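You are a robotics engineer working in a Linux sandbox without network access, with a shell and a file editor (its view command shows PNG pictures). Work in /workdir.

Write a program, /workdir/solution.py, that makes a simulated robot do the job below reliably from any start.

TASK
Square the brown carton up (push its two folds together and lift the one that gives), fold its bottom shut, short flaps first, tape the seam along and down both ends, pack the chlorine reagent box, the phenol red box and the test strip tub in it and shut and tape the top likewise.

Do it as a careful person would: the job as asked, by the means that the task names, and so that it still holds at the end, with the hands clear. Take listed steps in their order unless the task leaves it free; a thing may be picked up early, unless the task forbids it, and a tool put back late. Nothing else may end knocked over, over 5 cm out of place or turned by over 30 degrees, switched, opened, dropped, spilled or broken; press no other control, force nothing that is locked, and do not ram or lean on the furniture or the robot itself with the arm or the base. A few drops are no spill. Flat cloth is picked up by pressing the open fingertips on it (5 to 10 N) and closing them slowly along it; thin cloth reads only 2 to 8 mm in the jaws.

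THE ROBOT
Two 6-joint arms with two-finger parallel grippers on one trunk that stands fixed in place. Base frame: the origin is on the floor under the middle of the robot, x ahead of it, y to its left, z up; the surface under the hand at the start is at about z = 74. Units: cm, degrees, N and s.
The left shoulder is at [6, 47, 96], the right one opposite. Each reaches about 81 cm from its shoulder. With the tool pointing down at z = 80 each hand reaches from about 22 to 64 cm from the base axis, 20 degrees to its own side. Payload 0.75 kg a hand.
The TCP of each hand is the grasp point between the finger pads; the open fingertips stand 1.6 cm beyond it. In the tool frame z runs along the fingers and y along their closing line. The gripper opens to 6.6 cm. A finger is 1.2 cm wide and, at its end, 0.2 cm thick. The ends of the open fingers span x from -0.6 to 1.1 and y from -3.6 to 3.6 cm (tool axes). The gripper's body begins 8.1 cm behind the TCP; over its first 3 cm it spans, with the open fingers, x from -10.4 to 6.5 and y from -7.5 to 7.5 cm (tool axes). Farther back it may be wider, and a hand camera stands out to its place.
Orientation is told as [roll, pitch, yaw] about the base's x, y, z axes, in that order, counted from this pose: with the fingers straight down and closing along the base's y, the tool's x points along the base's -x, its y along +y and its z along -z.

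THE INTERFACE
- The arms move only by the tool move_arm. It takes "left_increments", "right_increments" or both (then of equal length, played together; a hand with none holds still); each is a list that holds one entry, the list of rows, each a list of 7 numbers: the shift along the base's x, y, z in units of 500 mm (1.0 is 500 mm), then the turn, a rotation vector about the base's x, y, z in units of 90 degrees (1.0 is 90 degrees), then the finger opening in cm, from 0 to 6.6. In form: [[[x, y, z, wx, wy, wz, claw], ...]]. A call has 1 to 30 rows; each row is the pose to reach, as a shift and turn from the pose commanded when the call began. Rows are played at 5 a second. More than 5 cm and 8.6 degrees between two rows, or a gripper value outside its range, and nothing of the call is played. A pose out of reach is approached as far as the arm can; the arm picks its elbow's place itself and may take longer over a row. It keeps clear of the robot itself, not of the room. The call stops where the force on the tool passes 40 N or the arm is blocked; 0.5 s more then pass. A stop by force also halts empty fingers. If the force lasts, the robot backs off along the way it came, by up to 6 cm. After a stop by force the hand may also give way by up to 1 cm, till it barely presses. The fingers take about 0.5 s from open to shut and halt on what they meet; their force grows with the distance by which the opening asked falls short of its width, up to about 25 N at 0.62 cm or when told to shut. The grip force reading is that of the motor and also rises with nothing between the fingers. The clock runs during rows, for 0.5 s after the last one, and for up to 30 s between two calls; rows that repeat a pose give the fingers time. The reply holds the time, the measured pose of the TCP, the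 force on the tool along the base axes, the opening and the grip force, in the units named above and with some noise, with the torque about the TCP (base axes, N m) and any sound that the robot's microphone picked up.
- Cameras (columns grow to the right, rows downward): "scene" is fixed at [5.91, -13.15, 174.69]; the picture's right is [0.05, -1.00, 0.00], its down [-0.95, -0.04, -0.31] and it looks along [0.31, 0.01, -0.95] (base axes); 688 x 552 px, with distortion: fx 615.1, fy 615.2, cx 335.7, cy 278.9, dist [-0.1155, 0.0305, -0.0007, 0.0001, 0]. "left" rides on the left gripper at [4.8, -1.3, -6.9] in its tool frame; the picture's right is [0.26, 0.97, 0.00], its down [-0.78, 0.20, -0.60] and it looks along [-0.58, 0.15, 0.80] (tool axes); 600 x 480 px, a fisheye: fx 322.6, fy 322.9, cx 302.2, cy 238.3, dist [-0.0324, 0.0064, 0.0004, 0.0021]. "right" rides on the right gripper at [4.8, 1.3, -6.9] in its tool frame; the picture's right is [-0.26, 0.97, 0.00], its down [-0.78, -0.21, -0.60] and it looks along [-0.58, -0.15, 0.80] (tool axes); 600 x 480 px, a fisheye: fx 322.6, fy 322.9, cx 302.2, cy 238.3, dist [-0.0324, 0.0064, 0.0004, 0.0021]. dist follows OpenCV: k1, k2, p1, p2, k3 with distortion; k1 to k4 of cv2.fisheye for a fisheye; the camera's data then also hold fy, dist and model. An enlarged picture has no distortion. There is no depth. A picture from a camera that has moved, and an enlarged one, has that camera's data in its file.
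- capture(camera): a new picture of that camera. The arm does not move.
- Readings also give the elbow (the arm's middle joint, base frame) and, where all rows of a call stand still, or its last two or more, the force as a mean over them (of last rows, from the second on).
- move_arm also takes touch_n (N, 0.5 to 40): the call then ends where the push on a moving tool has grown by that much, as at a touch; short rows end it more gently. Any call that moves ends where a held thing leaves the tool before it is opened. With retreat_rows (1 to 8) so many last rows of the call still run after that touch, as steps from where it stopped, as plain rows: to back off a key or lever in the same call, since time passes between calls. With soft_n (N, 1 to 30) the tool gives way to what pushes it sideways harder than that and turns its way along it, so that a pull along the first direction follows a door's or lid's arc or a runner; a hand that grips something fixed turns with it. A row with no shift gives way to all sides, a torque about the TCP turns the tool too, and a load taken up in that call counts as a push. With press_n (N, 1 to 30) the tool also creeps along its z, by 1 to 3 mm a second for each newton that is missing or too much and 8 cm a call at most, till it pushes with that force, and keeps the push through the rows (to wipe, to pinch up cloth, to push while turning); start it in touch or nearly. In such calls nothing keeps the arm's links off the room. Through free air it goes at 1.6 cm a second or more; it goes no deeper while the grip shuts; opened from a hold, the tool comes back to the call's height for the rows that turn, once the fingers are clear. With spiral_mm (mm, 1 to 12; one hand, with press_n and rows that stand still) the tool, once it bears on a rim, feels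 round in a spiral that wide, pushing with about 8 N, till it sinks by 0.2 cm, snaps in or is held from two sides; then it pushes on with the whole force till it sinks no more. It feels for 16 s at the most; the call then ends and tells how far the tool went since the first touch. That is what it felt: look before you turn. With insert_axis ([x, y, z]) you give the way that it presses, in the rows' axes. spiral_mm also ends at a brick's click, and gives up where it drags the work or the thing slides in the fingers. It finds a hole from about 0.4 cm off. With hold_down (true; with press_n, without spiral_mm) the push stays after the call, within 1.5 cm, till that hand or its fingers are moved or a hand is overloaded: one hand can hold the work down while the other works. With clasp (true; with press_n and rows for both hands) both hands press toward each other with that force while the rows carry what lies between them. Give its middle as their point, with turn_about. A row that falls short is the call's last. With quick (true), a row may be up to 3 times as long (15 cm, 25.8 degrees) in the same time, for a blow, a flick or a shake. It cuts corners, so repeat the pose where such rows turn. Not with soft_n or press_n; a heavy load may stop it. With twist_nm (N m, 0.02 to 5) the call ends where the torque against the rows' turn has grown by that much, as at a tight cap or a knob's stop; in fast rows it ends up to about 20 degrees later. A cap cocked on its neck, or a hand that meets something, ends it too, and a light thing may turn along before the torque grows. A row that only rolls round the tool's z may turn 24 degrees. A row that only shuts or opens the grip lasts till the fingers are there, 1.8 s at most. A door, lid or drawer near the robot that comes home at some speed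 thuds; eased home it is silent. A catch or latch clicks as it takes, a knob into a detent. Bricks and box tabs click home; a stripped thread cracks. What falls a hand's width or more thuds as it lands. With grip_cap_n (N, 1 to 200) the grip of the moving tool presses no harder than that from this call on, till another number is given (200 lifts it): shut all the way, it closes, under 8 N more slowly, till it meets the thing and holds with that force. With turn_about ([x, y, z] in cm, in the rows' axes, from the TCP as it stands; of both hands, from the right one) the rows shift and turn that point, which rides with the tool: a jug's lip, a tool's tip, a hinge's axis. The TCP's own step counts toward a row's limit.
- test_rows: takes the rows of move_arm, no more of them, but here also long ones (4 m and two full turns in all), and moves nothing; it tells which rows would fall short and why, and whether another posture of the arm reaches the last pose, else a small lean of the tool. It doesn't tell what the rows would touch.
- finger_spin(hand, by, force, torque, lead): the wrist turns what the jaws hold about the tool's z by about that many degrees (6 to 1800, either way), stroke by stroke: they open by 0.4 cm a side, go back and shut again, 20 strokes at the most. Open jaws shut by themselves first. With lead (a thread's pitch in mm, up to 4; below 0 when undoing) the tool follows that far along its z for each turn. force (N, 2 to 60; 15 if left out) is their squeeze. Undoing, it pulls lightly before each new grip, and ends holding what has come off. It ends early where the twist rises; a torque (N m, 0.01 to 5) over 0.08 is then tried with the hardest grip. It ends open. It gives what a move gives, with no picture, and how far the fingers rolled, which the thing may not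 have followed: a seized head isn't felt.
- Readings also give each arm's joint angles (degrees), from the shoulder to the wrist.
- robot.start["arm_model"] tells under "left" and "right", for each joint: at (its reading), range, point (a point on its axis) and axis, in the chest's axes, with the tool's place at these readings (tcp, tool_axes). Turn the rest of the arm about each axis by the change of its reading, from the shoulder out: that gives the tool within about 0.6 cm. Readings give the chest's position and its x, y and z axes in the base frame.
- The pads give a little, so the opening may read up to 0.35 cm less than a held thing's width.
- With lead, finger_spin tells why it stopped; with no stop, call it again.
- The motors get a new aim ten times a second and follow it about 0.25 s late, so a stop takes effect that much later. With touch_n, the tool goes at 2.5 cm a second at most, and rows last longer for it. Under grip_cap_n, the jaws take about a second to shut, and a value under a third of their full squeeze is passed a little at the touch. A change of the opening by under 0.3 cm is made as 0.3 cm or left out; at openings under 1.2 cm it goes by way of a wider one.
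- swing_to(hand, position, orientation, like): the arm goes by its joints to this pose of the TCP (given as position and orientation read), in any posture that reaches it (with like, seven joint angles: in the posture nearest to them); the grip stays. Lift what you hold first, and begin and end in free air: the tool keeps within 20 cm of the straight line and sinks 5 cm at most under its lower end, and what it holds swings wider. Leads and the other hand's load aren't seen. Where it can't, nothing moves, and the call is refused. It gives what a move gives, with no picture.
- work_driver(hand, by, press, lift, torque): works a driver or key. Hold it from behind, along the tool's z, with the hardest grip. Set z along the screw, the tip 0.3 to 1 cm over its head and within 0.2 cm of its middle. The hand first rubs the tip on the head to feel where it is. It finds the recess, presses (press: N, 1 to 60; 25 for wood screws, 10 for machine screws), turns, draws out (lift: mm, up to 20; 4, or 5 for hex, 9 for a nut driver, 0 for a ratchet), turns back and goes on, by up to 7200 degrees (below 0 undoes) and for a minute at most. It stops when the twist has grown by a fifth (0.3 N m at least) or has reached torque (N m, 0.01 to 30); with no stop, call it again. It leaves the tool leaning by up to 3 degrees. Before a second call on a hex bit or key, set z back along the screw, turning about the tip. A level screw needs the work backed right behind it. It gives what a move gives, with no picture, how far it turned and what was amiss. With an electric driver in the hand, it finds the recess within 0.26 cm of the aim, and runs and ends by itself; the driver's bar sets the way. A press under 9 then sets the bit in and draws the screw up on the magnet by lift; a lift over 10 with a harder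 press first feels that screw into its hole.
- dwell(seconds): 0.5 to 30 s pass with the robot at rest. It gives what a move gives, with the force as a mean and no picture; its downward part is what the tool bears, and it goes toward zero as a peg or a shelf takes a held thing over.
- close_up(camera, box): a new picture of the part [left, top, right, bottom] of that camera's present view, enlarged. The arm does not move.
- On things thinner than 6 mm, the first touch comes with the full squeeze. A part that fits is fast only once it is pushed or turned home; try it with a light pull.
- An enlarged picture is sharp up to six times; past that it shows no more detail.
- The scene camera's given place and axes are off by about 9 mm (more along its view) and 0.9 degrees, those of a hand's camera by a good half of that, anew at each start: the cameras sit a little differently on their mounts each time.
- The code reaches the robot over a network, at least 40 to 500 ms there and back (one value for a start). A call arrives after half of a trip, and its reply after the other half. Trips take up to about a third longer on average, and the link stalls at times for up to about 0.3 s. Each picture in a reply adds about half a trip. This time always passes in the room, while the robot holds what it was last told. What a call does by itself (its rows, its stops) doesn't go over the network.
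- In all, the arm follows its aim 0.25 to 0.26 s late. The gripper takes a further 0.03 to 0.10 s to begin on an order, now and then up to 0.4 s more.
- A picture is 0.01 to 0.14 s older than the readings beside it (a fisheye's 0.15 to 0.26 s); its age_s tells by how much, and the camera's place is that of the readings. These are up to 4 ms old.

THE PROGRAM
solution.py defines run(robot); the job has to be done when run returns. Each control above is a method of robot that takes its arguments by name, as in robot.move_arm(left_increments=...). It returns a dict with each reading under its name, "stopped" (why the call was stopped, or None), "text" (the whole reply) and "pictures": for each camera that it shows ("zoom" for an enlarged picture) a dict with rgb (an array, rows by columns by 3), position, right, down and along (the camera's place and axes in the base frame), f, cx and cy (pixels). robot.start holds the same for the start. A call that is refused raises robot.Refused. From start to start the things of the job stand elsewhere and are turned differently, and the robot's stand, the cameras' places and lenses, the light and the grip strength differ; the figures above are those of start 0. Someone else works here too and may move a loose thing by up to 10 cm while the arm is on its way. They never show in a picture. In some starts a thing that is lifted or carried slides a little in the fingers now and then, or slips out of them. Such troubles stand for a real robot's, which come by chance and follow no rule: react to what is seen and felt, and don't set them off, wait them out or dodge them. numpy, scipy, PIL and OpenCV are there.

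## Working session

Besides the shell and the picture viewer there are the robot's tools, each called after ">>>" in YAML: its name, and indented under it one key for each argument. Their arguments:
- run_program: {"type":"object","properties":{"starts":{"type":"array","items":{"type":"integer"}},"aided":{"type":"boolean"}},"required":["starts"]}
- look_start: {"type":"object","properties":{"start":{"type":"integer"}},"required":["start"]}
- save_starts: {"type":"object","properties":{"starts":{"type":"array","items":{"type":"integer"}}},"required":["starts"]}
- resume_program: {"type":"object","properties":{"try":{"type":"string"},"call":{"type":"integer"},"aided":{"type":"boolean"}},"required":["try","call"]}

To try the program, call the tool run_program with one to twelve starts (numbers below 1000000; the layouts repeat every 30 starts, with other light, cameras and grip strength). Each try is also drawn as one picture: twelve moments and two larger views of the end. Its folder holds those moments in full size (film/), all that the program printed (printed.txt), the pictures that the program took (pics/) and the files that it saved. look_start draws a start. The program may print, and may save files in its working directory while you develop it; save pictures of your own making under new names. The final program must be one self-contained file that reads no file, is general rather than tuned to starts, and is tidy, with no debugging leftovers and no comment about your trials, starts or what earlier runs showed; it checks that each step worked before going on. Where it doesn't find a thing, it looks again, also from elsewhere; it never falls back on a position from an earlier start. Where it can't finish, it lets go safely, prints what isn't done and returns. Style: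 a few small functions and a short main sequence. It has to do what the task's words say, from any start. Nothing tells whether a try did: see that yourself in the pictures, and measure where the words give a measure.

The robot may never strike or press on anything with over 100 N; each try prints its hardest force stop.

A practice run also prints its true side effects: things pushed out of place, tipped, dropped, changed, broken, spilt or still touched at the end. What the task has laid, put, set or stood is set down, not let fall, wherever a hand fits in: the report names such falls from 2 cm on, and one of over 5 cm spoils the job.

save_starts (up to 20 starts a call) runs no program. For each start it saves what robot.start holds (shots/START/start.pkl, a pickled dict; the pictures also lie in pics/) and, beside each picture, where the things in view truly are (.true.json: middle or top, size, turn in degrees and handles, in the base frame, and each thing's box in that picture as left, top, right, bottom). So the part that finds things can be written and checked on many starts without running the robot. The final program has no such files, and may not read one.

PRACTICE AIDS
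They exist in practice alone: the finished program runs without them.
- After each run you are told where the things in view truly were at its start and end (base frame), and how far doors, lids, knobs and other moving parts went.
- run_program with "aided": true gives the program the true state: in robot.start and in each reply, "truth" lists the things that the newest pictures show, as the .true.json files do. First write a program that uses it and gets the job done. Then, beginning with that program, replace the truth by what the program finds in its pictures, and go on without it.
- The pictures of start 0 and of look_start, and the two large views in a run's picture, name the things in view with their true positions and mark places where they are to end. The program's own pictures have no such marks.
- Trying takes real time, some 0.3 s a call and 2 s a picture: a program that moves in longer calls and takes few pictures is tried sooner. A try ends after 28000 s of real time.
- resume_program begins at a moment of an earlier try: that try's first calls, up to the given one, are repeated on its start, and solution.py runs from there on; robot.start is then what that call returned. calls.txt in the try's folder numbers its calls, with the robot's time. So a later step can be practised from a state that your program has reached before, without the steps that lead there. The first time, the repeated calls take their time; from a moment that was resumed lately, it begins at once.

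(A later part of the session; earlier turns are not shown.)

View /workdir/v/m.jpg

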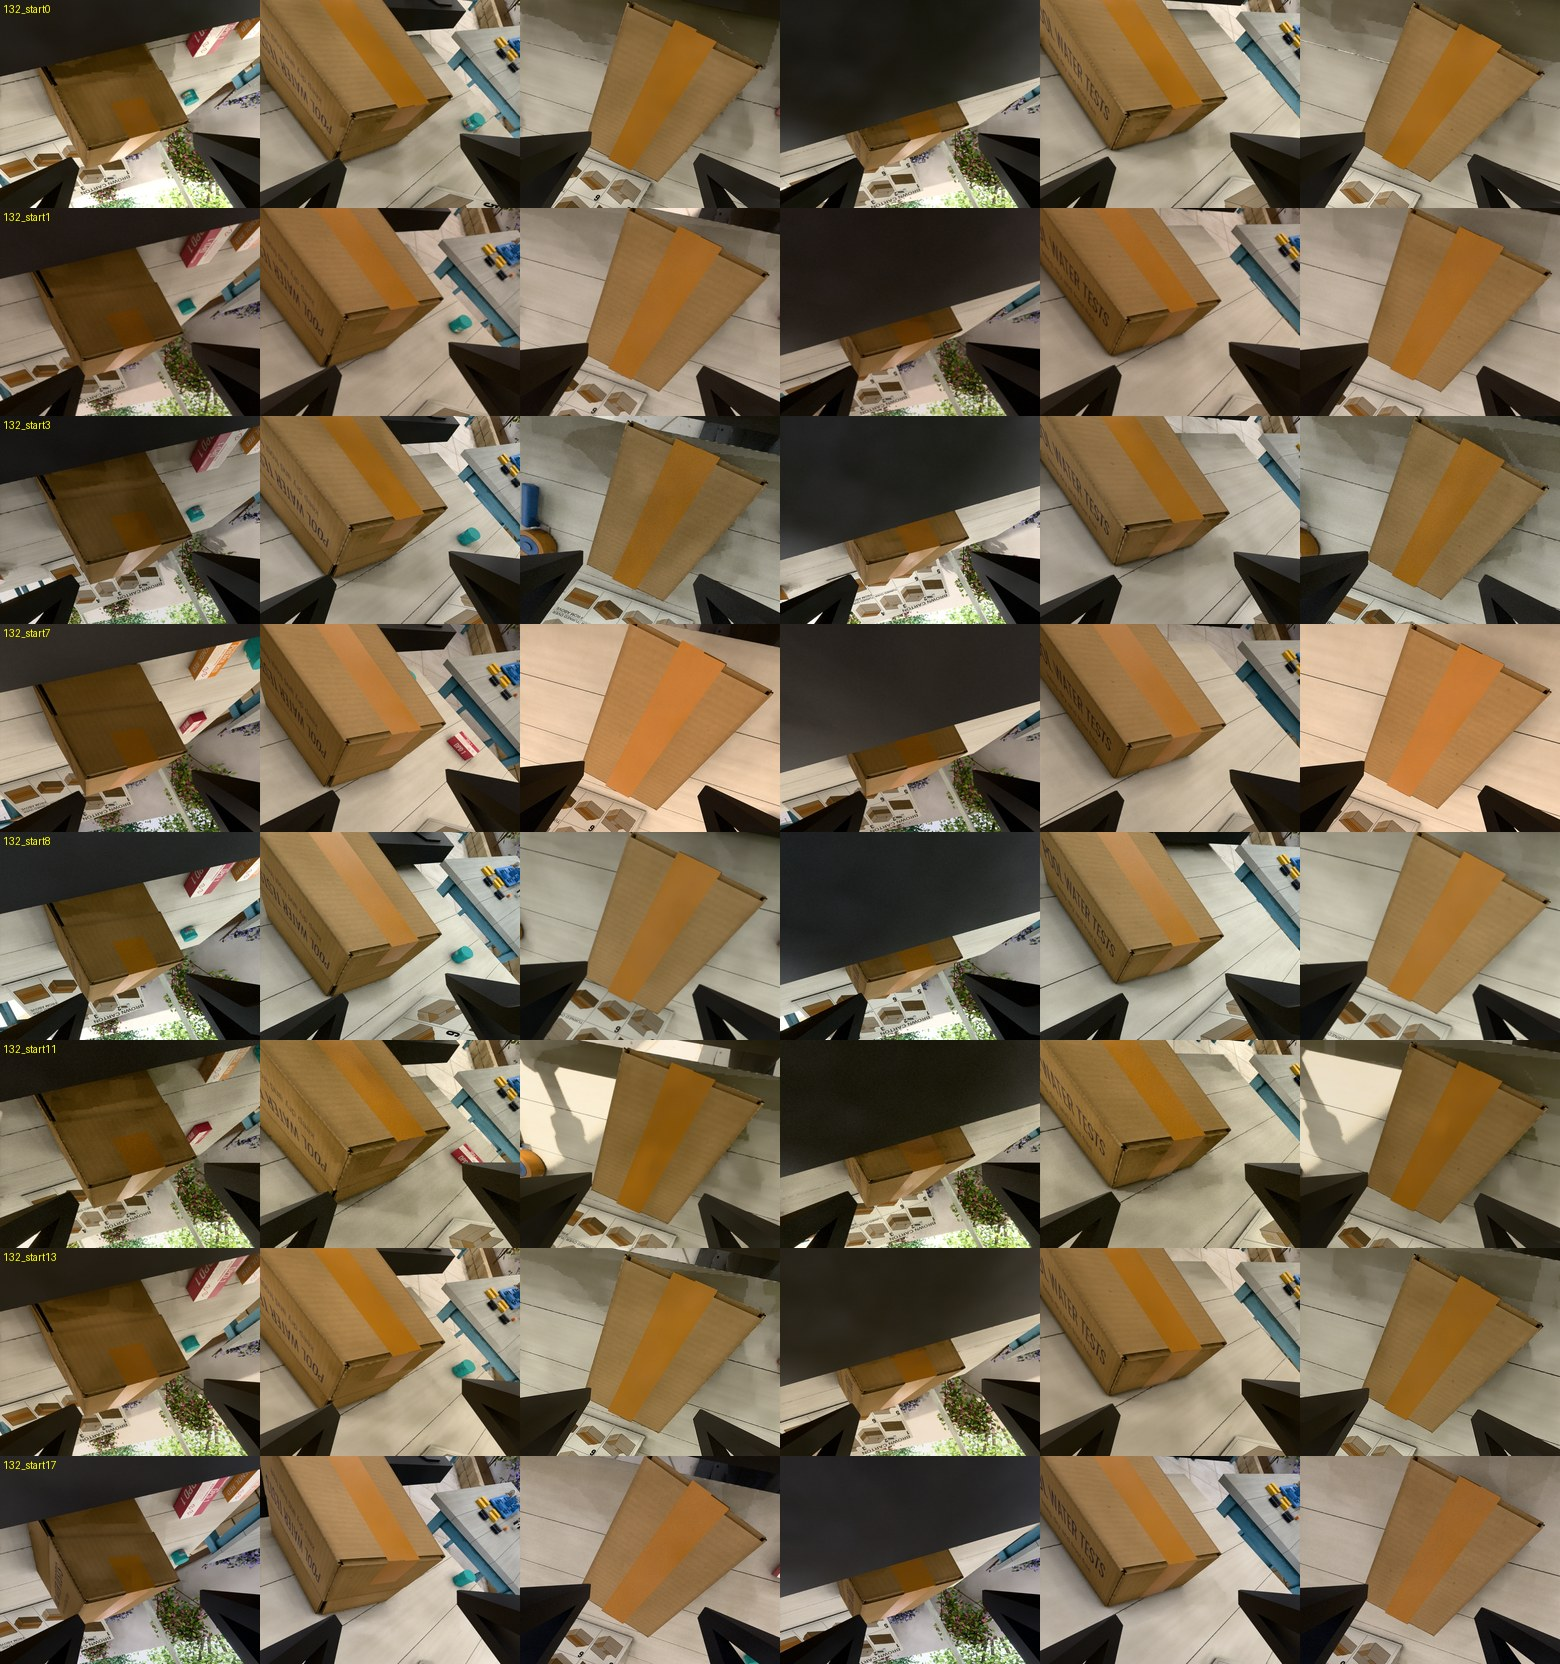

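```bash
cd /workdir && f(){ ./tl $1 $2 $3 | grep -v 'w6\.' | grep -E 'ro \[1[0-9]|TROU|find carton' | grep -vE 'ro \[(18|19|20)' | cut -c1-125; }; echo 0; f 132_start0 340 375; f 132_start0 400 425; f 132_start0 735 765; echo 17; f 132_start17 375 428; f 132_start17 470 498; f 132_start17 540 568;  f 132_start17 600 632; f 132_start17 980 1008; f 132_start17 1040 1072
```

```text
0
[354] [14 -13.1 -4] e[-0.5 -0.1 -0] F11 C[0.1 0.5 1.4] p49 k-1 ro [13.7 -12.9 -4.2] w2.2
[355] [14.1 0.2 -5.2] e[-0.4 -0.4 -0.2] F15 C[0.1 0.5 1.4] p49 k-2 ro [13.3 0.3 -5.6] w2.2
[359] [14.1 0.2 -5.6] e[0.2 -0.4 -0.1] F19 C[0.1 0.5 1.4] p49 k-1 ro [13.6 0.3 -5.9] w2.2
[360] [10.2 0.3 -6] e[-0.3 -0.3 -0.5] F19 C[-0.1 0.5 1.4] p47 k8 ro [12.7 0.3 -6.8] w2.45
[361] [10 0.3 -3.6] e[-0.5 -0.3 -1.1] F15 C[-0.2 0.5 1.1] p47 k9 ro [12.7 0.1 -4.1] w2.45
[362] [9.8 0.5 -0.7] e[-0.7 -0.1 -0.7] F13 C[-0.2 0.4 1.2] p47 k9 ro [12.5 0.5 -1.1] w2.45 [rip]
[363] [12.7 0.3 -0.3] e[-0.3 -0.3 -0.3] F18 C[-0.1 0.4 1.2] p47 k0 ro [12.5 -0.3 -1] w2.2 [rip]
[374] TROUBLE the tape does not stick to the far end [tape, lay_strip, tape_far_end]
[423] [14.6 -13.2 -3.9] e[0.1 -0.2 0.1] F10 C[-0.1 0.1 0.9] p50 k-1 ro [14.5 -12.5 -4.3] w2.2
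[424] [14.8 0.6 -4.7] e[0.3 0 0.3] F17 C[-0.1 0.1 0.9] p49 k-1 ro [14.2 1.2 -5.2] w2.2
[745] [14.1 -13.3 -3.9] e[-0.4 -0.3 0.1] F10 C[-0 0 0.1] p48 k-1 ro [13.9 -13.8 -4.2] w2.2
[746] [14.2 0.6 -5.1] e[-0.3 -0 -0.1] F14 C[-0.1 0 0.1] p48 k-1 ro [13.8 0.1 -5.5] w2.2
[750] [14 0.5 -5.4] e[0.1 -0.1 0.1] F15 C[-0.1 0 0.1] p48 k-1 ro [13.5 -0 -5.8] w2.2
[751] [10.3 0.5 -5.9] e[-0.2 -0.1 -0.4] F22 C[-0.1 0 0.1] p46 k9 ro [13 -0.1 -6.8] w2.41 [rip]
[752] [10 0.3 -3.1] e[-0.4 -0.3 -0.6] F20 C[-0.1 0 0.1] p46 k8 ro [12.7 -0.3 -3.8] w2.45 [rip]
[753] [10 0.3 -0.7] e[-0.5 -0.3 -0.7] F20 C[-0.1 0 0.1] p47 k8 ro [12.6 -0.3 -1.1] w2.45
[754] [12.9 0.6 -0.1] e[-0.1 -0 -0.1] F15 C[-0.1 0 0.1] p47 k-0 ro [12.7 -0.3 -0.8] w2.2 [snap, rip]
[765] TROUBLE the tape does not stick to the far end [tape, lay_strip, tape_far_end]
17
[407] [14.2 -13.1 -4.1] e[-0.3 -0.1 -0.1] F12 C[-0.1 0.3 -0] p31 k-1 ro [13.7 -18.7 -3.3] w2.16
[408] [14.2 0.5 -5.3] e[-0.3 -0.1 -0.3] F16 C[-0.1 0.3 0.2] p32 k-1 ro [13.7 -5.1 -4.4] w2.16
[412] [14 0.4 -5.5] e[0.1 -0.2 -0] F20 C[-0.1 0.4 -0] p32 k-1 ro [13.6 -5.1 -4.7] w2.16
[413] [10.1 0.7 -5.8] e[-0.4 0.1 -0.3] F22 C[-0.5 -0.1 -3.2] p31 k6 ro [12.2 -5 -5.3] w2.36
[414] [9.8 0.7 -3.1] e[-0.6 0.1 -0.6] F20 C[-0.6 -0.3 -3.4] p30 k7 ro [12.1 -5.1 -2.4] w2.36
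[415] [9.7 0.9 -0.6] e[-0.8 0.3 -0.6] F14 C[-0.7 -0.3 -3.7] p30 k7 ro [12 -5.1 0.2] w2.36
[416] [12.7 0.5 -0.1] e[-0.3 -0.1 -0.1] F18 C[-0.6 -0.2 -3.6] p40 k-0 ro [12.6 -2.7 -0.3] w2.16
[427] TROUBLE the tape does not stick to the far end [tape, lay_strip, tape_far_end]
[477] [14.3 -13 -3.6] e[-0.2 -0 0.4] F12 C[-0 0.2 0.3] p38 k-1 ro [13.9 -16.2 -3.3] w2.16
[478] [14.5 0.7 -4.6] e[-0 0.1 0.4] F16 C[-0 0.2 0.3] p38 k-1 ro [14.3 -2.6 -4.4] w2.16
[482] [14.1 0.5 -5.1] e[0.2 -0.1 0.4] F18 C[-0 0.2 0.3] p38 k-1 ro [13.8 -2.6 -4.9] w2.16
[483] [10.7 0.6 -5.3] e[0.2 0 0.2] F18 C[-0.1 0.2 0.1] p39 k6 ro [12.7 -2.3 -5.5] w2.36
[484] [10.4 0.8 -2.5] e[-0.1 0.2 -0] F13 C[-0.2 0.2 0.3] p39 k7 ro [12.6 -2.3 -2.6] w2.36
[485] [10.2 0.9 0.2] e[-0.3 0.3 0.2] F12 C[-0.3 0.1 0] p39 k6 ro [12.2 -2 0.2] w2.36
[486] [13.2 0.6 0.3] e[0.2 -0 0.3] F18 C[-0.1 0.1 0] p48 k-1 ro [13 0.3 -0.2] w2.2
[497] TROUBLE the tape does not stick to the far end [tape, lay_strip, tape_far_end]
[547] [14.2 -13.2 -4.2] e[-0.3 -0.2 -0.2] F12 C[0 0 0.5] p25 k-0 ro [13.8 -21.4 -2.6] w2.16
[548] [14.3 0.4 -5.2] e[-0.2 -0.2 -0.2] F15 C[0 0.1 0.3] p25 k-1 ro [13.9 -8 -3.4] w2.16
[552] [14.1 0.4 -5.6] e[0.2 -0.2 -0.1] F16 C[0 0.1 0.3] p25 k-1 ro [14 -7.8 -3.9] w2.16
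[553] [10.1 0.6 -6.1] e[-0.4 -0 -0.6] F19 C[-0.3 -0.3 -2.2] p25 k6 ro [12.3 -7.7 -4.7] w2.32
[554] [9.8 0.8 -3.1] e[-0.7 0.2 -0.6] F13 C[-0.5 -0.4 -2.7] p25 k6 ro [12 -7.5 -1.6] w2.32
[556] [12.9 0.6 -0.1] e[-0.1 0 -0.1] F17 C[-0.6 -0.5 -3.5] p20 k-1 ro [12.5 -9 2.2] w2.16
[567] TROUBLE the tape does not stick to the far end [tape, lay_strip, tape_far_end]
[618] [14.5 -13 -3.6] e[-0 -0 0.4] F10 C[-0.2 0 0.6] p48 k-1 ro [14.1 -13.8 -3.9] w2.16
[619] [14.5 0.7 -4.7] e[-0 0.1 0.3] F15 C[-0.2 0 0.6] p48 k-0 ro [14.3 0 -5] w2.16
[623] [14.2 0.6 -5.2] e[0.3 -0 0.3] F16 C[-0.2 0 0.6] p48 k-0 ro [14 -0.4 -5.6] w2.16
[624] [10.6 0.8 -5.5] e[0.1 0.2 -0] F18 C[-0.3 0.1 1] p47 k6 ro [12.5 -0.1 -6.1] w2.32
[625] [10.4 0.7 -2.6] e[-0 0.1 -0.1] F13 C[-0.4 0.1 1] p48 k6 ro [12.3 0 -3.1] w2.32 [rip]
[626] [10.3 0.7 -0.1] e[-0.2 0.1 -0.1] F13 C[-0.5 0 1.1] p48 k6 ro [12.1 -0 -0.5] w2.32 [rip]
[627] [13 0.8 0.3] e[0 0.2 0.3] F16 C[-0.4 0.1 1] p48 k0 ro [13.2 -0.1 -0.2] w2.16
[988] [14.4 -13.1 -4] e[-0.1 -0.1 0] F10 C[-0.1 0.1 -0.8] p34 k-1 ro [13.8 -18.2 -3.3] w2.16
[989] [14.2 0.6 -5] e[-0.3 0 -0] F14 C[-0.2 0.1 -0.9] p34 k-1 ro [13.9 -4.2 -4.5] w2.16
[993] [14.1 0.5 -5.3] e[0.2 -0.1 0.2] F17 C[-0.2 0.1 -0.9] p34 k-1 ro [13.7 -4.5 -4.7] w2.16
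[994] [10.3 0.5 -5.7] e[-0.2 -0.1 -0.2] F21 C[-0.2 0.1 -0.9] p35 k8 ro [12.7 -4.2 -5.7] w2.4
[995] [10.2 0.5 -3] e[-0.3 -0.1 -0.5] F20 C[-0.2 0.1 -0.9] p34 k7 ro [12.4 -4.4 -2.7] w2.4
[996] [10.1 0.6 -0.5] e[-0.4 -0 -0.5] F21 C[-0.2 0.1 -0.9] p35 k7 ro [12.4 -4.1 -0.1] w2.4
[997] [13 0.5 0] e[-0 -0.1 0] F16 C[-0.2 0.1 -0.9] p44 k-1 ro [12.6 -1.4 -0.4] w2.2
[1008] TROUBLE the tape does not stick to the far end [tape, lay_strip, tape_far_end]
[1058] [14.3 -13 -3.9] e[-0.2 0 0.1] F10 C[-0 0.1 -0.9] p48 k-1 ro [14.1 -12.9 -4.3] w2.16
[1059] [14.4 0.7 -4.8] e[-0.1 0.1 0.2] F15 C[-0.1 0.2 -0.7] p49 k-1 ro [14.2 1 -5.1] w2.16
[1063] [14 0.5 -5.3] e[0.1 -0.1 0.2] F17 C[-0.1 0.2 -0.7] p49 k-1 ro [13.6 0.9 -5.7] w2.16
[1064] [10.8 0.5 -5.5] e[0.3 -0.1 -0] F24 C[-0.1 0.2 -0.8] p48 k6 ro [12.7 0.7 -6.2] w2.32 [rip]
[1065] [10.7 0.4 -3] e[0.2 -0.2 -0.5] F16 C[-0.1 0.2 -0.8] p48 k6 ro [12.6 0.5 -3.6] w2.32 [rip, snap, rip]
[1066] [10.6 0.5 -0.3] e[0.2 -0.1 -0.3] F19 C[-0.2 0.2 -0.7] p49 k6 ro [12.6 0.8 -0.9] w2.32 [rip, rip]
[1067] [13.1 0.7 0.1] e[0.1 0.1 0.1] F16 C[-0.2 0.2 -0.7] p48 k0 ro [13.3 0.8 -0.5] w2.2
```

```bash
cd /workdir && g(){ awk -F'[][]' -v a=$2 -v b=$3 '$2>=a&&$2<=b' runs/$1/log.txt | cut -c1-175; echo; }; g 132_start1 105 135; g 132_start3 500 535; g 132_start11 76 175;  g 132_start17 100 125; g 132_start17 720 760; grep "find tape" runs/132_start17/log.txt | grep rr | cut -c1-80; head -c 600 runs/132_start17/calls.txt
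```

```text
[108] find phenol l [27.5 26.4 -0.5] err [0 -0 -0.5] s0.89 moved 0.6
[111] find test s l [54.4 -2 -49.1] err [0.2 -0.2 0] s0.91 moved 0.2
[117] TROUBLE the test strip tub is not in the hand ['clear_table', '__enter__', 'holding']
[117] L[54.3 -2 77.6] e[-0.1 0.1 -0.5] F[-4 4 2] w0.0 R[30.1 -52.2 104.3] e[0.1 -0.2 0.3] F[-1 -0 1] C[39.1, -16.7, 74.2] y-90 t0 W=2
[123] NOT FOUND chlorine reagent box 0.0 [27 16 -180]
[125] find chlori l [27 16 180.3] err [0 0 0.3] s0.83 moved 0.1
[129] find chlori ll [27 15.9 181.1] err [-0 -0.1 1.1] s0.76 moved 0.1
[129] NOT FOUND phenol red box 0.0 [27.5 26.4 0]
[131] find phenol l [27.6 26.4 -1.1] err [0.1 0 -1.1] s0.88 moved 0.2
[133] find phenol l [27.5 26.3 -0.7] err [-0 -0.1 -0.7] s0.90 moved 0.2
[135] find test s l [57.8 -9.9 -48.8] err [0.1 -0.4 0] s0.84 moved 8.6

[503] find test s lll [56.5 25.9 -26.7] err [0.6 0 0] s0.86 moved 0.0
[508] find chlori l [27.2 16 180.1] err [0.4 -0 0.1] s0.90 moved 0.1
[514] TROUBLE the chlorine reagent box is not in the hand ['pack', '__enter__', 'holding']
[514] L[25.5 16 77.4] e[-0.2 -0 -0] F[-2 1 2] w0.0 R[33.8 -28.5 111.1] e[0.1 -0.1 0.3] F[3 0 0] C[36.3, -9.6, 79.2] y-176 t90 W=90 bb=90 bt=1 fb=90 ft=-1 lb=90 rb=90
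[524] find carton lr [36 -1.8 -86.5 89.1 0.1 2.9 1.7 3.8] err [0.2 0.1 -0.1] s0.85 moved 0.0 W=90 bb=90 bt=1 fb=90 ft=-1 lb=90 rb=90
[526] filled 8.75
[526] NOT FOUND chlorine reagent box 0.0 [31.8 13.7 179]
[528] find chlori l [32.3 13.8 179.1] err [0.5 0.1 0.1] s0.93 moved 5.6

[77] find chlori l [51.7 29.6 552.6] err [1 0.1 0.6] s0.88 moved 0.3
[84] STOP stopped in row 1 (left hand): the held thing left the tool; the commanded pose is now the measured one
[90] TROUBLE the chlorine reagent box is not in the hand ['clear_table', 'put', 'check_held']
[90] L[56.2 25.9 79.8] e[0.2 -0.1 0.8] F[7 -3 -6] w0.0 R[30.1 -52.1 104.4] e[0.1 -0.1 0.4] F[-1 0 -0] C[46.5, -11.4, 74.2] y-99 t0 W=2
[95] TEXT ['left hand out of reach, approached as far as the arm can: row 7 (row 7: the arm is stretched; short by 0.6 cm and 0.0 degrees)']
[97] find chlori l [51.7 29.8 552.3] err [0.8 -0 0.3] s0.94 moved 0.2
[103] find chlori lll [51.7 29.8 552.2] err [0.8 0 0.2] s0.96 moved 0.0
[103] NOT FOUND phenol red box 0.0 [29.4 19.3 36]
[105] find phenol l [30.2 19.3 36.5] err [0.8 0 0.5] s0.67 moved 0.3
[109] find phenol ll [29.9 19.2 36] err [0.5 -0.1 0] s0.95 moved 0.3
[111] find test s l [40.2 11.3 12.7] err [0.7 0 0] s0.75 moved 0.0
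[119] find test s llll [40.2 11.3 3.9] err [0.7 0 0] s0.85 moved 0.0
[122] find chlori l [51.9 29.8 552.6] err [1 0 0.6] s0.89 moved 0.3
[139] find chlori l [55.9 26.1 0.7] err [0.7 -0 0.7] s0.88 moved 0.1
[142] find phenol l [30.1 19.2 36.9] err [0.7 -0.1 0.9] s0.89 moved 0.2
[156] find phenol l [26.5 16.1 -0.1] err [0.7 -0.1 0.9] s0.88 moved 0.5
[159] find test s l [40.2 11.4 -47] err [0.7 0.1 0] s0.73 moved 0.1
[164] TROUBLE the test strip tub is not in the hand ['clear_table', '__enter__', 'holding']
[164] L[40.1 11.6 77.7] e[-0.1 0.2 -0.4] F[0 0 3] w0.0 R[29.8 -52.1 104.3] e[-0.2 -0.1 0.3] F[0 -1 0] C[46.5, -11.4, 74.2] y-99 t0 W=2
[172] find chlori l [55.9 26.1 0.5] err [0.7 0 0.5] s0.91 moved 0.0

[101] find phenol l [26.9 26 -0.7] err [-0.8 0.3 -0.7] s0.89 moved 0.1
[104] find test s r [54.1 -7.9 36.9] err [-0.3 0.6 0] s0.82 moved 0.1
[110] TROUBLE the test strip tub is not in the hand ['clear_table', '__enter__', 'holding']
[110] L[30.1 52.2 104.7] e[0.1 0.2 0.7] F[2 0 -2] R[54.2 -7.9 77.9] e[0.1 0 -0.2] F[-12 -10 2] w0.0 C[38.5, -28.6, 74.2] y-81 t0 W=2
[116] NOT FOUND chlorine reagent box 0.0 [27.5 15.5 0]
[118] find chlori l [26.9 16.1 0.2] err [-0.6 0.6 0.2] s0.76 moved 0.3
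[122] find chlori ll [26.9 15.7 -0.6] err [-0.6 0.2 -0.6] s0.59 moved 0.4
[122] NOT FOUND phenol red box 0.0 [27.7 25.7 0]
[124] find phenol l [27.1 26.2 -1.2] err [-0.6 0.5 -1.2] s0.88 moved 0.3

[722] find test s llll [56.2 25.7 -24.1] err [-0.7 0.4 0] s0.74 moved 0.5
[726] find chlori l [27.3 15.7 -0.1] err [-0.2 0.2 -0.1] s0.90 moved 0.4
[731] STOP stopped in row 4 (left hand): the held thing left the tool; the commanded pose is now the measured one
[732] shift(arm, Z * 23)| [-9.9 17.3 27] e[0.2 -0.2 0.6] F[1 -1 -4] w0.32 C[0.4 -0.5 -0.1] W=89 bt=1
[733] swing({arm: inside(0, | [0.2 -3.4 27.1] e[0.2 -0.1 0.3] F[-9 12 -4] w0.0 C[0.4 -0.5 -0.1] W=89 bt=1
[733] TROUBLE the chlorine reagent box is not in the hand ['pack', 'lower_in', 'check_held']
[733] L[36 -5.3 101.1] e[0.2 -0.1 0.3] F[-9 12 -4] w0.0 R[33.6 -28.5 111.4] e[-0 -0.1 0.5] F[0 -0 0] C[36.2, -10.0, 79.2] y180 t90 W=89 bb=90 bt=1 fb=90 lb=90 rb=90
[743] find carton lr [35.8 -1.8 -90.1 90.4 2 1.6 4.8 5.3] err [-0.4 0.5 0.1] s0.96 moved 0.0 W=89 bb=90 bt=1 fb=90 lb=90 rb=90
[745] filled 2.25
[745] NOT FOUND chlorine reagent box 0.0 [26.9 15.4 1]
[747] find chlori l [26.3 15.9 1.9] err [-0.6 0.5 0.9] s0.70 moved 1.1
[751] find chlori ll [26.2 15.6 0.4] err [-0.7 0.2 -0.6] s0.54 moved 0.3
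[751] NOT FOUND phenol red box 0.0 [27.7 25.7 0]
[753] find phenol l [27.1 26.2 718.7] err [-0.6 0.5 -1.3] s0.88 moved 0.4
[755] find phenol l [27 25.9 1079.1] err [-0.7 0.2 -0.9] s0.90 moved 0.4
[757] find test s l [56 26.1 -23.5] err [-0.9 0.8 0] s0.76 moved 0.4

[371] find tape g r [43.4 -65.3 3.8] err [-0.3 0.5 0.8] s0.90 moved 78.4
[377] find tape g rrr [43.4 -65.3 3.4] err [-0.3 0.5 0.4] s0.97 moved 0.1
[379] find tape g r [43.3 -65.3 3.8] err [-0.4 0.5 0.8] s0.89 moved 0.2
[440] find tape g r [43.1 -65.3 3.3] err [-0.2 0.5 0.3] s0.94 moved 0.2
[446] find tape g rrr [43.1 -65.3 3.2] err [-0.2 0.5 0.2] s0.98 moved 0.0
[448] find tape g r [43 -65.3 3.9] err [-0.3 0.5 0.9] s0.86 moved 0.1
[510] find tape g r [42.5 -65.2 4.5] err [-0.3 0.5 0.5] s0.93 moved 0.5
[516] find tape g rrr [42.6 -65.3 4.5] err [-0.2 0.4 0.5] s0.98 moved 0.0
[518] find tape g r [42.4 -65.3 5.2] err [-0.4 0.4 1.2] s0.90 moved 0.2
[580] find tape g r [42.1 -65.3 4.9] err [-0.3 0.5 -0.1] s0.93 moved 0.3
[586] find tape g rrr [42.2 -65.3 4.9] err [-0.2 0.5 -0.1] s0.98 moved 0.1
[588] find tape g r [42 -65.3 5.6] err [-0.4 0.5 0.6] s0.89 moved 0.1
[948] find tape g r [42.3 -65.1 5.2] err [-0.3 0.5 0.2] s0.94 moved 0.4
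[954] find tape g rrr [42.4 -65.1 5.1] err [-0.2 0.5 0.1] s0.98 moved 0.0
[956] find tape g r [42.3 -65.1 5.7] err [-0.3 0.5 0.7] s0.88 moved 0.1
[1021] find tape g r [41.6 -64.9 6] err [-0.3 0.5 0] s0.93 moved 0.7
[1027] find tape g rrr [41.6 -64.9 6] err [-0.3 0.5 0] s0.98 moved 0.0
[1029] find tape g r [41.5 -65 6.7] err [-0.4 0.4 0.7] s0.90 moved 0.1
1 4.8 s move_arm
2 6.4 s move_arm
3 6.4 s capture
4 8.3 s move_arm
5 8.3 s capture
6 10.2 s move_arm
7 10.2 s capture
8 15.2 s move_arm
9 20.4 s move_arm
10 20.4 s capture
11 22.1 s move_arm
12 22.1 s capture
13 25.2 s move_arm
14 25.2 s capture
15 30.3 s move_arm
16 30.3 s capture
17 32.6 s move_arm
18 32.6 s capture
19 35.9 s move_arm
20 35.9 s capture
21 37.8 s move_arm
22 37.8 s capture
23 44.5 s move_arm
24 45.8 s move_arm
25 50.2 s move_arm
26 50.2 s capture
27 53.5 s move_arm
28 53.5 s capture
29 55.8 s move_arm
30 55.8 s capture
31 57.5 s move_arm
32 57.5 s capture
33 59.4 s move_arm
3
```

```bash
cd /workdir && for r in runs/132_start* runs/127_start*; do echo -n "${r#runs/}: "; grep -E '^\[[0-9]+\] filled' $r/log.txt | awk '{printf "%s ", $3}'; grep -E '^\[[0-9]+\] filled' $r/log.txt | tail -1 | cut -d' ' -f4-; done; for r in runs/132_start*; do echo -n "${r#runs/}: "; grep -E 'find carton' $r/log.txt | grep -oE ' s[01]\.[0-9]+' | sort | head -4 | tr -d '\n'; echo -n " | items: "; grep -E 'find (chl|phe|test)' $r/log.txt | grep -oE ' s[01]\.[0-9]+' | sort | head -3 | tr -d '\n'; echo -n " | gun: ";  grep -E 'find tape' $r/log.txt | grep -oE ' s[01]\.[0-9]+' | sort | head -3 | tr -d '\n'; echo -n " | stayed:"; grep -E '\] stayed' $r/log.txt | awk '{print $4}' | sort | head -4 | tr '\n' ' '; echo; done
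```

```text
132_start0: 3.5 59.25 53.75 74.25 76.5 94.25 ch[-7.9 -0.6 2.4]y-1t0 ph[3 -2.1 2.2]y-0t8 te[-1.9 -2.2 2.8]y-26t6
132_start1: 2.25 58.0 57.0 94.75 94.0 121.25 ch[-7.9 -0.5 2.4]y-3t0 ph[3.1 -1.7 2.2]y1t1 te[-1.5 -2 2.8]y77t5
132_start11: 0.0 40.0 41.0 69.5 71.25 91.75 ch[-7.3 -1.6 2.4]y1t0 ph[2.9 -1.4 2.2]y2t5 te[-1.9 -2.6 2.8]y-76t5
132_start12: 132_start13: 1.75 54.25 58.5 80.5 80.5 102.5 ch[-8.6 -0.7 2.4]y-0t0 ph[3.3 -1.6 2.2]y2t8 te[-2.1 -2.1 2.8]y-55t6
132_start14: 132_start15: 132_start17: 0.75 2.25 63.25 60.5 84.25 82.75 110.0 ch[-7.9 -0.5 2.4]y-1t0 ph[2.8 -1.7 2.1]y0t7 te[-2 -2.3 2.8]y58t6
132_start3: 3.0 8.75 55.5 57.0 79.75 74.75 100.25 ch[-8.7 -0 2.4]y-0t0 ph[3.3 -1.3 2.2]y-0t9 te[-2 -1.5 2.8]y79t6
132_start5: 132_start7: 0.25 52.75 52.25 90.75 88.25 112.0 ch[-8 -0.8 2.4]y-2t0 ph[2.9 -1.5 2.2]y-1t8 te[-2 -2.1 2.8]y83t6
132_start8: 1.0 56.5 56.75 84.0 85.0 108.0 ch[-8.1 -1 2.4]y-3t0 ph[3.4 -2.3 2.2]y4t8 te[-2 -2.9 2.8]y-82t6
127_start0: 5.75 54.75 54.75 75.25 77.5 80.25 97.25 ch[-7.4 -0.6 2.4]y-2t0 ph[3 -1.5 2.2]y0t2 te[-1.7 -2.1 2.8]y-21t5
127_start1: 127_start10: 4.0 65.75 68.25 84.75 84.75 105.5 ch[-8.4 -0.4 2.4]y-1t0 ph[2.9 -1.2 2.1]y-1t7 te[-2.2 -2 2.8]y12t6
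127_start11: 127_start12: 127_start16: 2.5 58.25 59.5 83.75 84.0 106.5 ch[-8.2 -1.1 2.5]y-3t1 ph[3.5 -2.2 2.2]y-1t10 te[-2 -2.1 2.8]y-84t6
127_start2: 3.0 57.5 58.75 84.75 81.5 108.75 ch[-8.2 -0.3 2.5]y-2t0 ph[2.7 -1.2 2.1]y-1t7 te[-2.2 -2.3 2.9]y-59t6
127_start4: 4.5 58.0 59.5 87.25 87.0 109.5 ch[-8.3 -0.9 2.4]y-1t0 ph[3.3 -2.1 2.2]y-3t9 te[-2 -2.5 2.8]y-79t6
127_start5: 127_start6: 0.75 55.25 54.5 80.25 79.75 100.0 ch[-8.4 -1 2.6]y-4t1 ph[2.9 -2 2.2]y1t9 te[-2.3 -2.7 2.9]y71t8
127_start8: 1.25 57.0 57.5 86.25 84.5 108.25 ch[-8.4 -1.2 2.4]y-3t0 ph[3.7 -2.1 2.2]y2t0 te[-2 -2.6 2.8]y-84t6
127_start9: 3.0 59.75 57.5 74.25 75.25 95.25 ch[-8 -0.7 2.4]y-3t0 ph[3.2 -1.4 2.2]y-0t8 te[-1.9 -2 2.8]y-22t5
132_start0:  s0.69 s0.70 s0.71 s0.72 | items:  s0.77 s0.83 s0.84 | gun:  s0.75 s0.75 s0.76 | stayed:0.66 0.69 
132_start1:  s0.72 s0.73 s0.74 s0.77 | items:  s0.66 s0.73 s0.76 | gun:  s0.91 s0.92 s0.94 | stayed:0.7 
132_start11:  s0.66 s0.69 s0.74 s0.77 | items:  s0.66 s0.67 s0.72 | gun:  s0.68 s0.76 s0.82 | stayed:
132_start12:  s0.66 s0.66 s0.67 s0.67 | items:  s0.62 s0.68 s0.80 | gun:  | stayed:0.15 0.15 0.15 0.16 
132_start13:  s0.68 s0.72 s0.75 s0.76 | items:  s0.78 s0.80 s0.80 | gun:  s0.55 s0.80 s0.81 | stayed:
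132_start14:  s0.68 s0.69 s0.69 s0.69 | items:  s0.77 s0.78 s0.79 | gun:  | stayed:0.14 0.14 0.15 0.15 
132_start15:  s0.66 s0.67 s0.68 s0.68 | items:  s0.75 s0.77 s0.87 | gun:  | stayed:0.16 0.17 0.18 0.19 
132_start17:  s0.71 s0.72 s0.73 s0.73 | items:  s0.54 s0.58 s0.59 | gun:  s0.86 s0.88 s0.89 | stayed:0.55 0.68 0.69 0.69 
132_start3:  s0.72 s0.73 s0.75 s0.76 | items:  s0.70 s0.73 s0.74 | gun:  s0.76 s0.80 s0.80 | stayed:0.66 0.66 
132_start5:  s0.75 s0.79 s0.80 s0.80 | items:  s0.71 s0.80 s0.84 | gun:  s0.65 s0.65 s0.65 | stayed:0.66 
132_start7:  s0.74 s0.76 s0.77 s0.79 | items:  s0.49 s0.52 s0.75 | gun:  s0.91 s0.92 s0.95 | stayed:0.68 
132_start8:  s0.71 s0.72 s0.73 s0.73 | items:  s0.67 s0.72 s0.75 | gun:  s0.85 s0.92 s0.92 | stayed:
```

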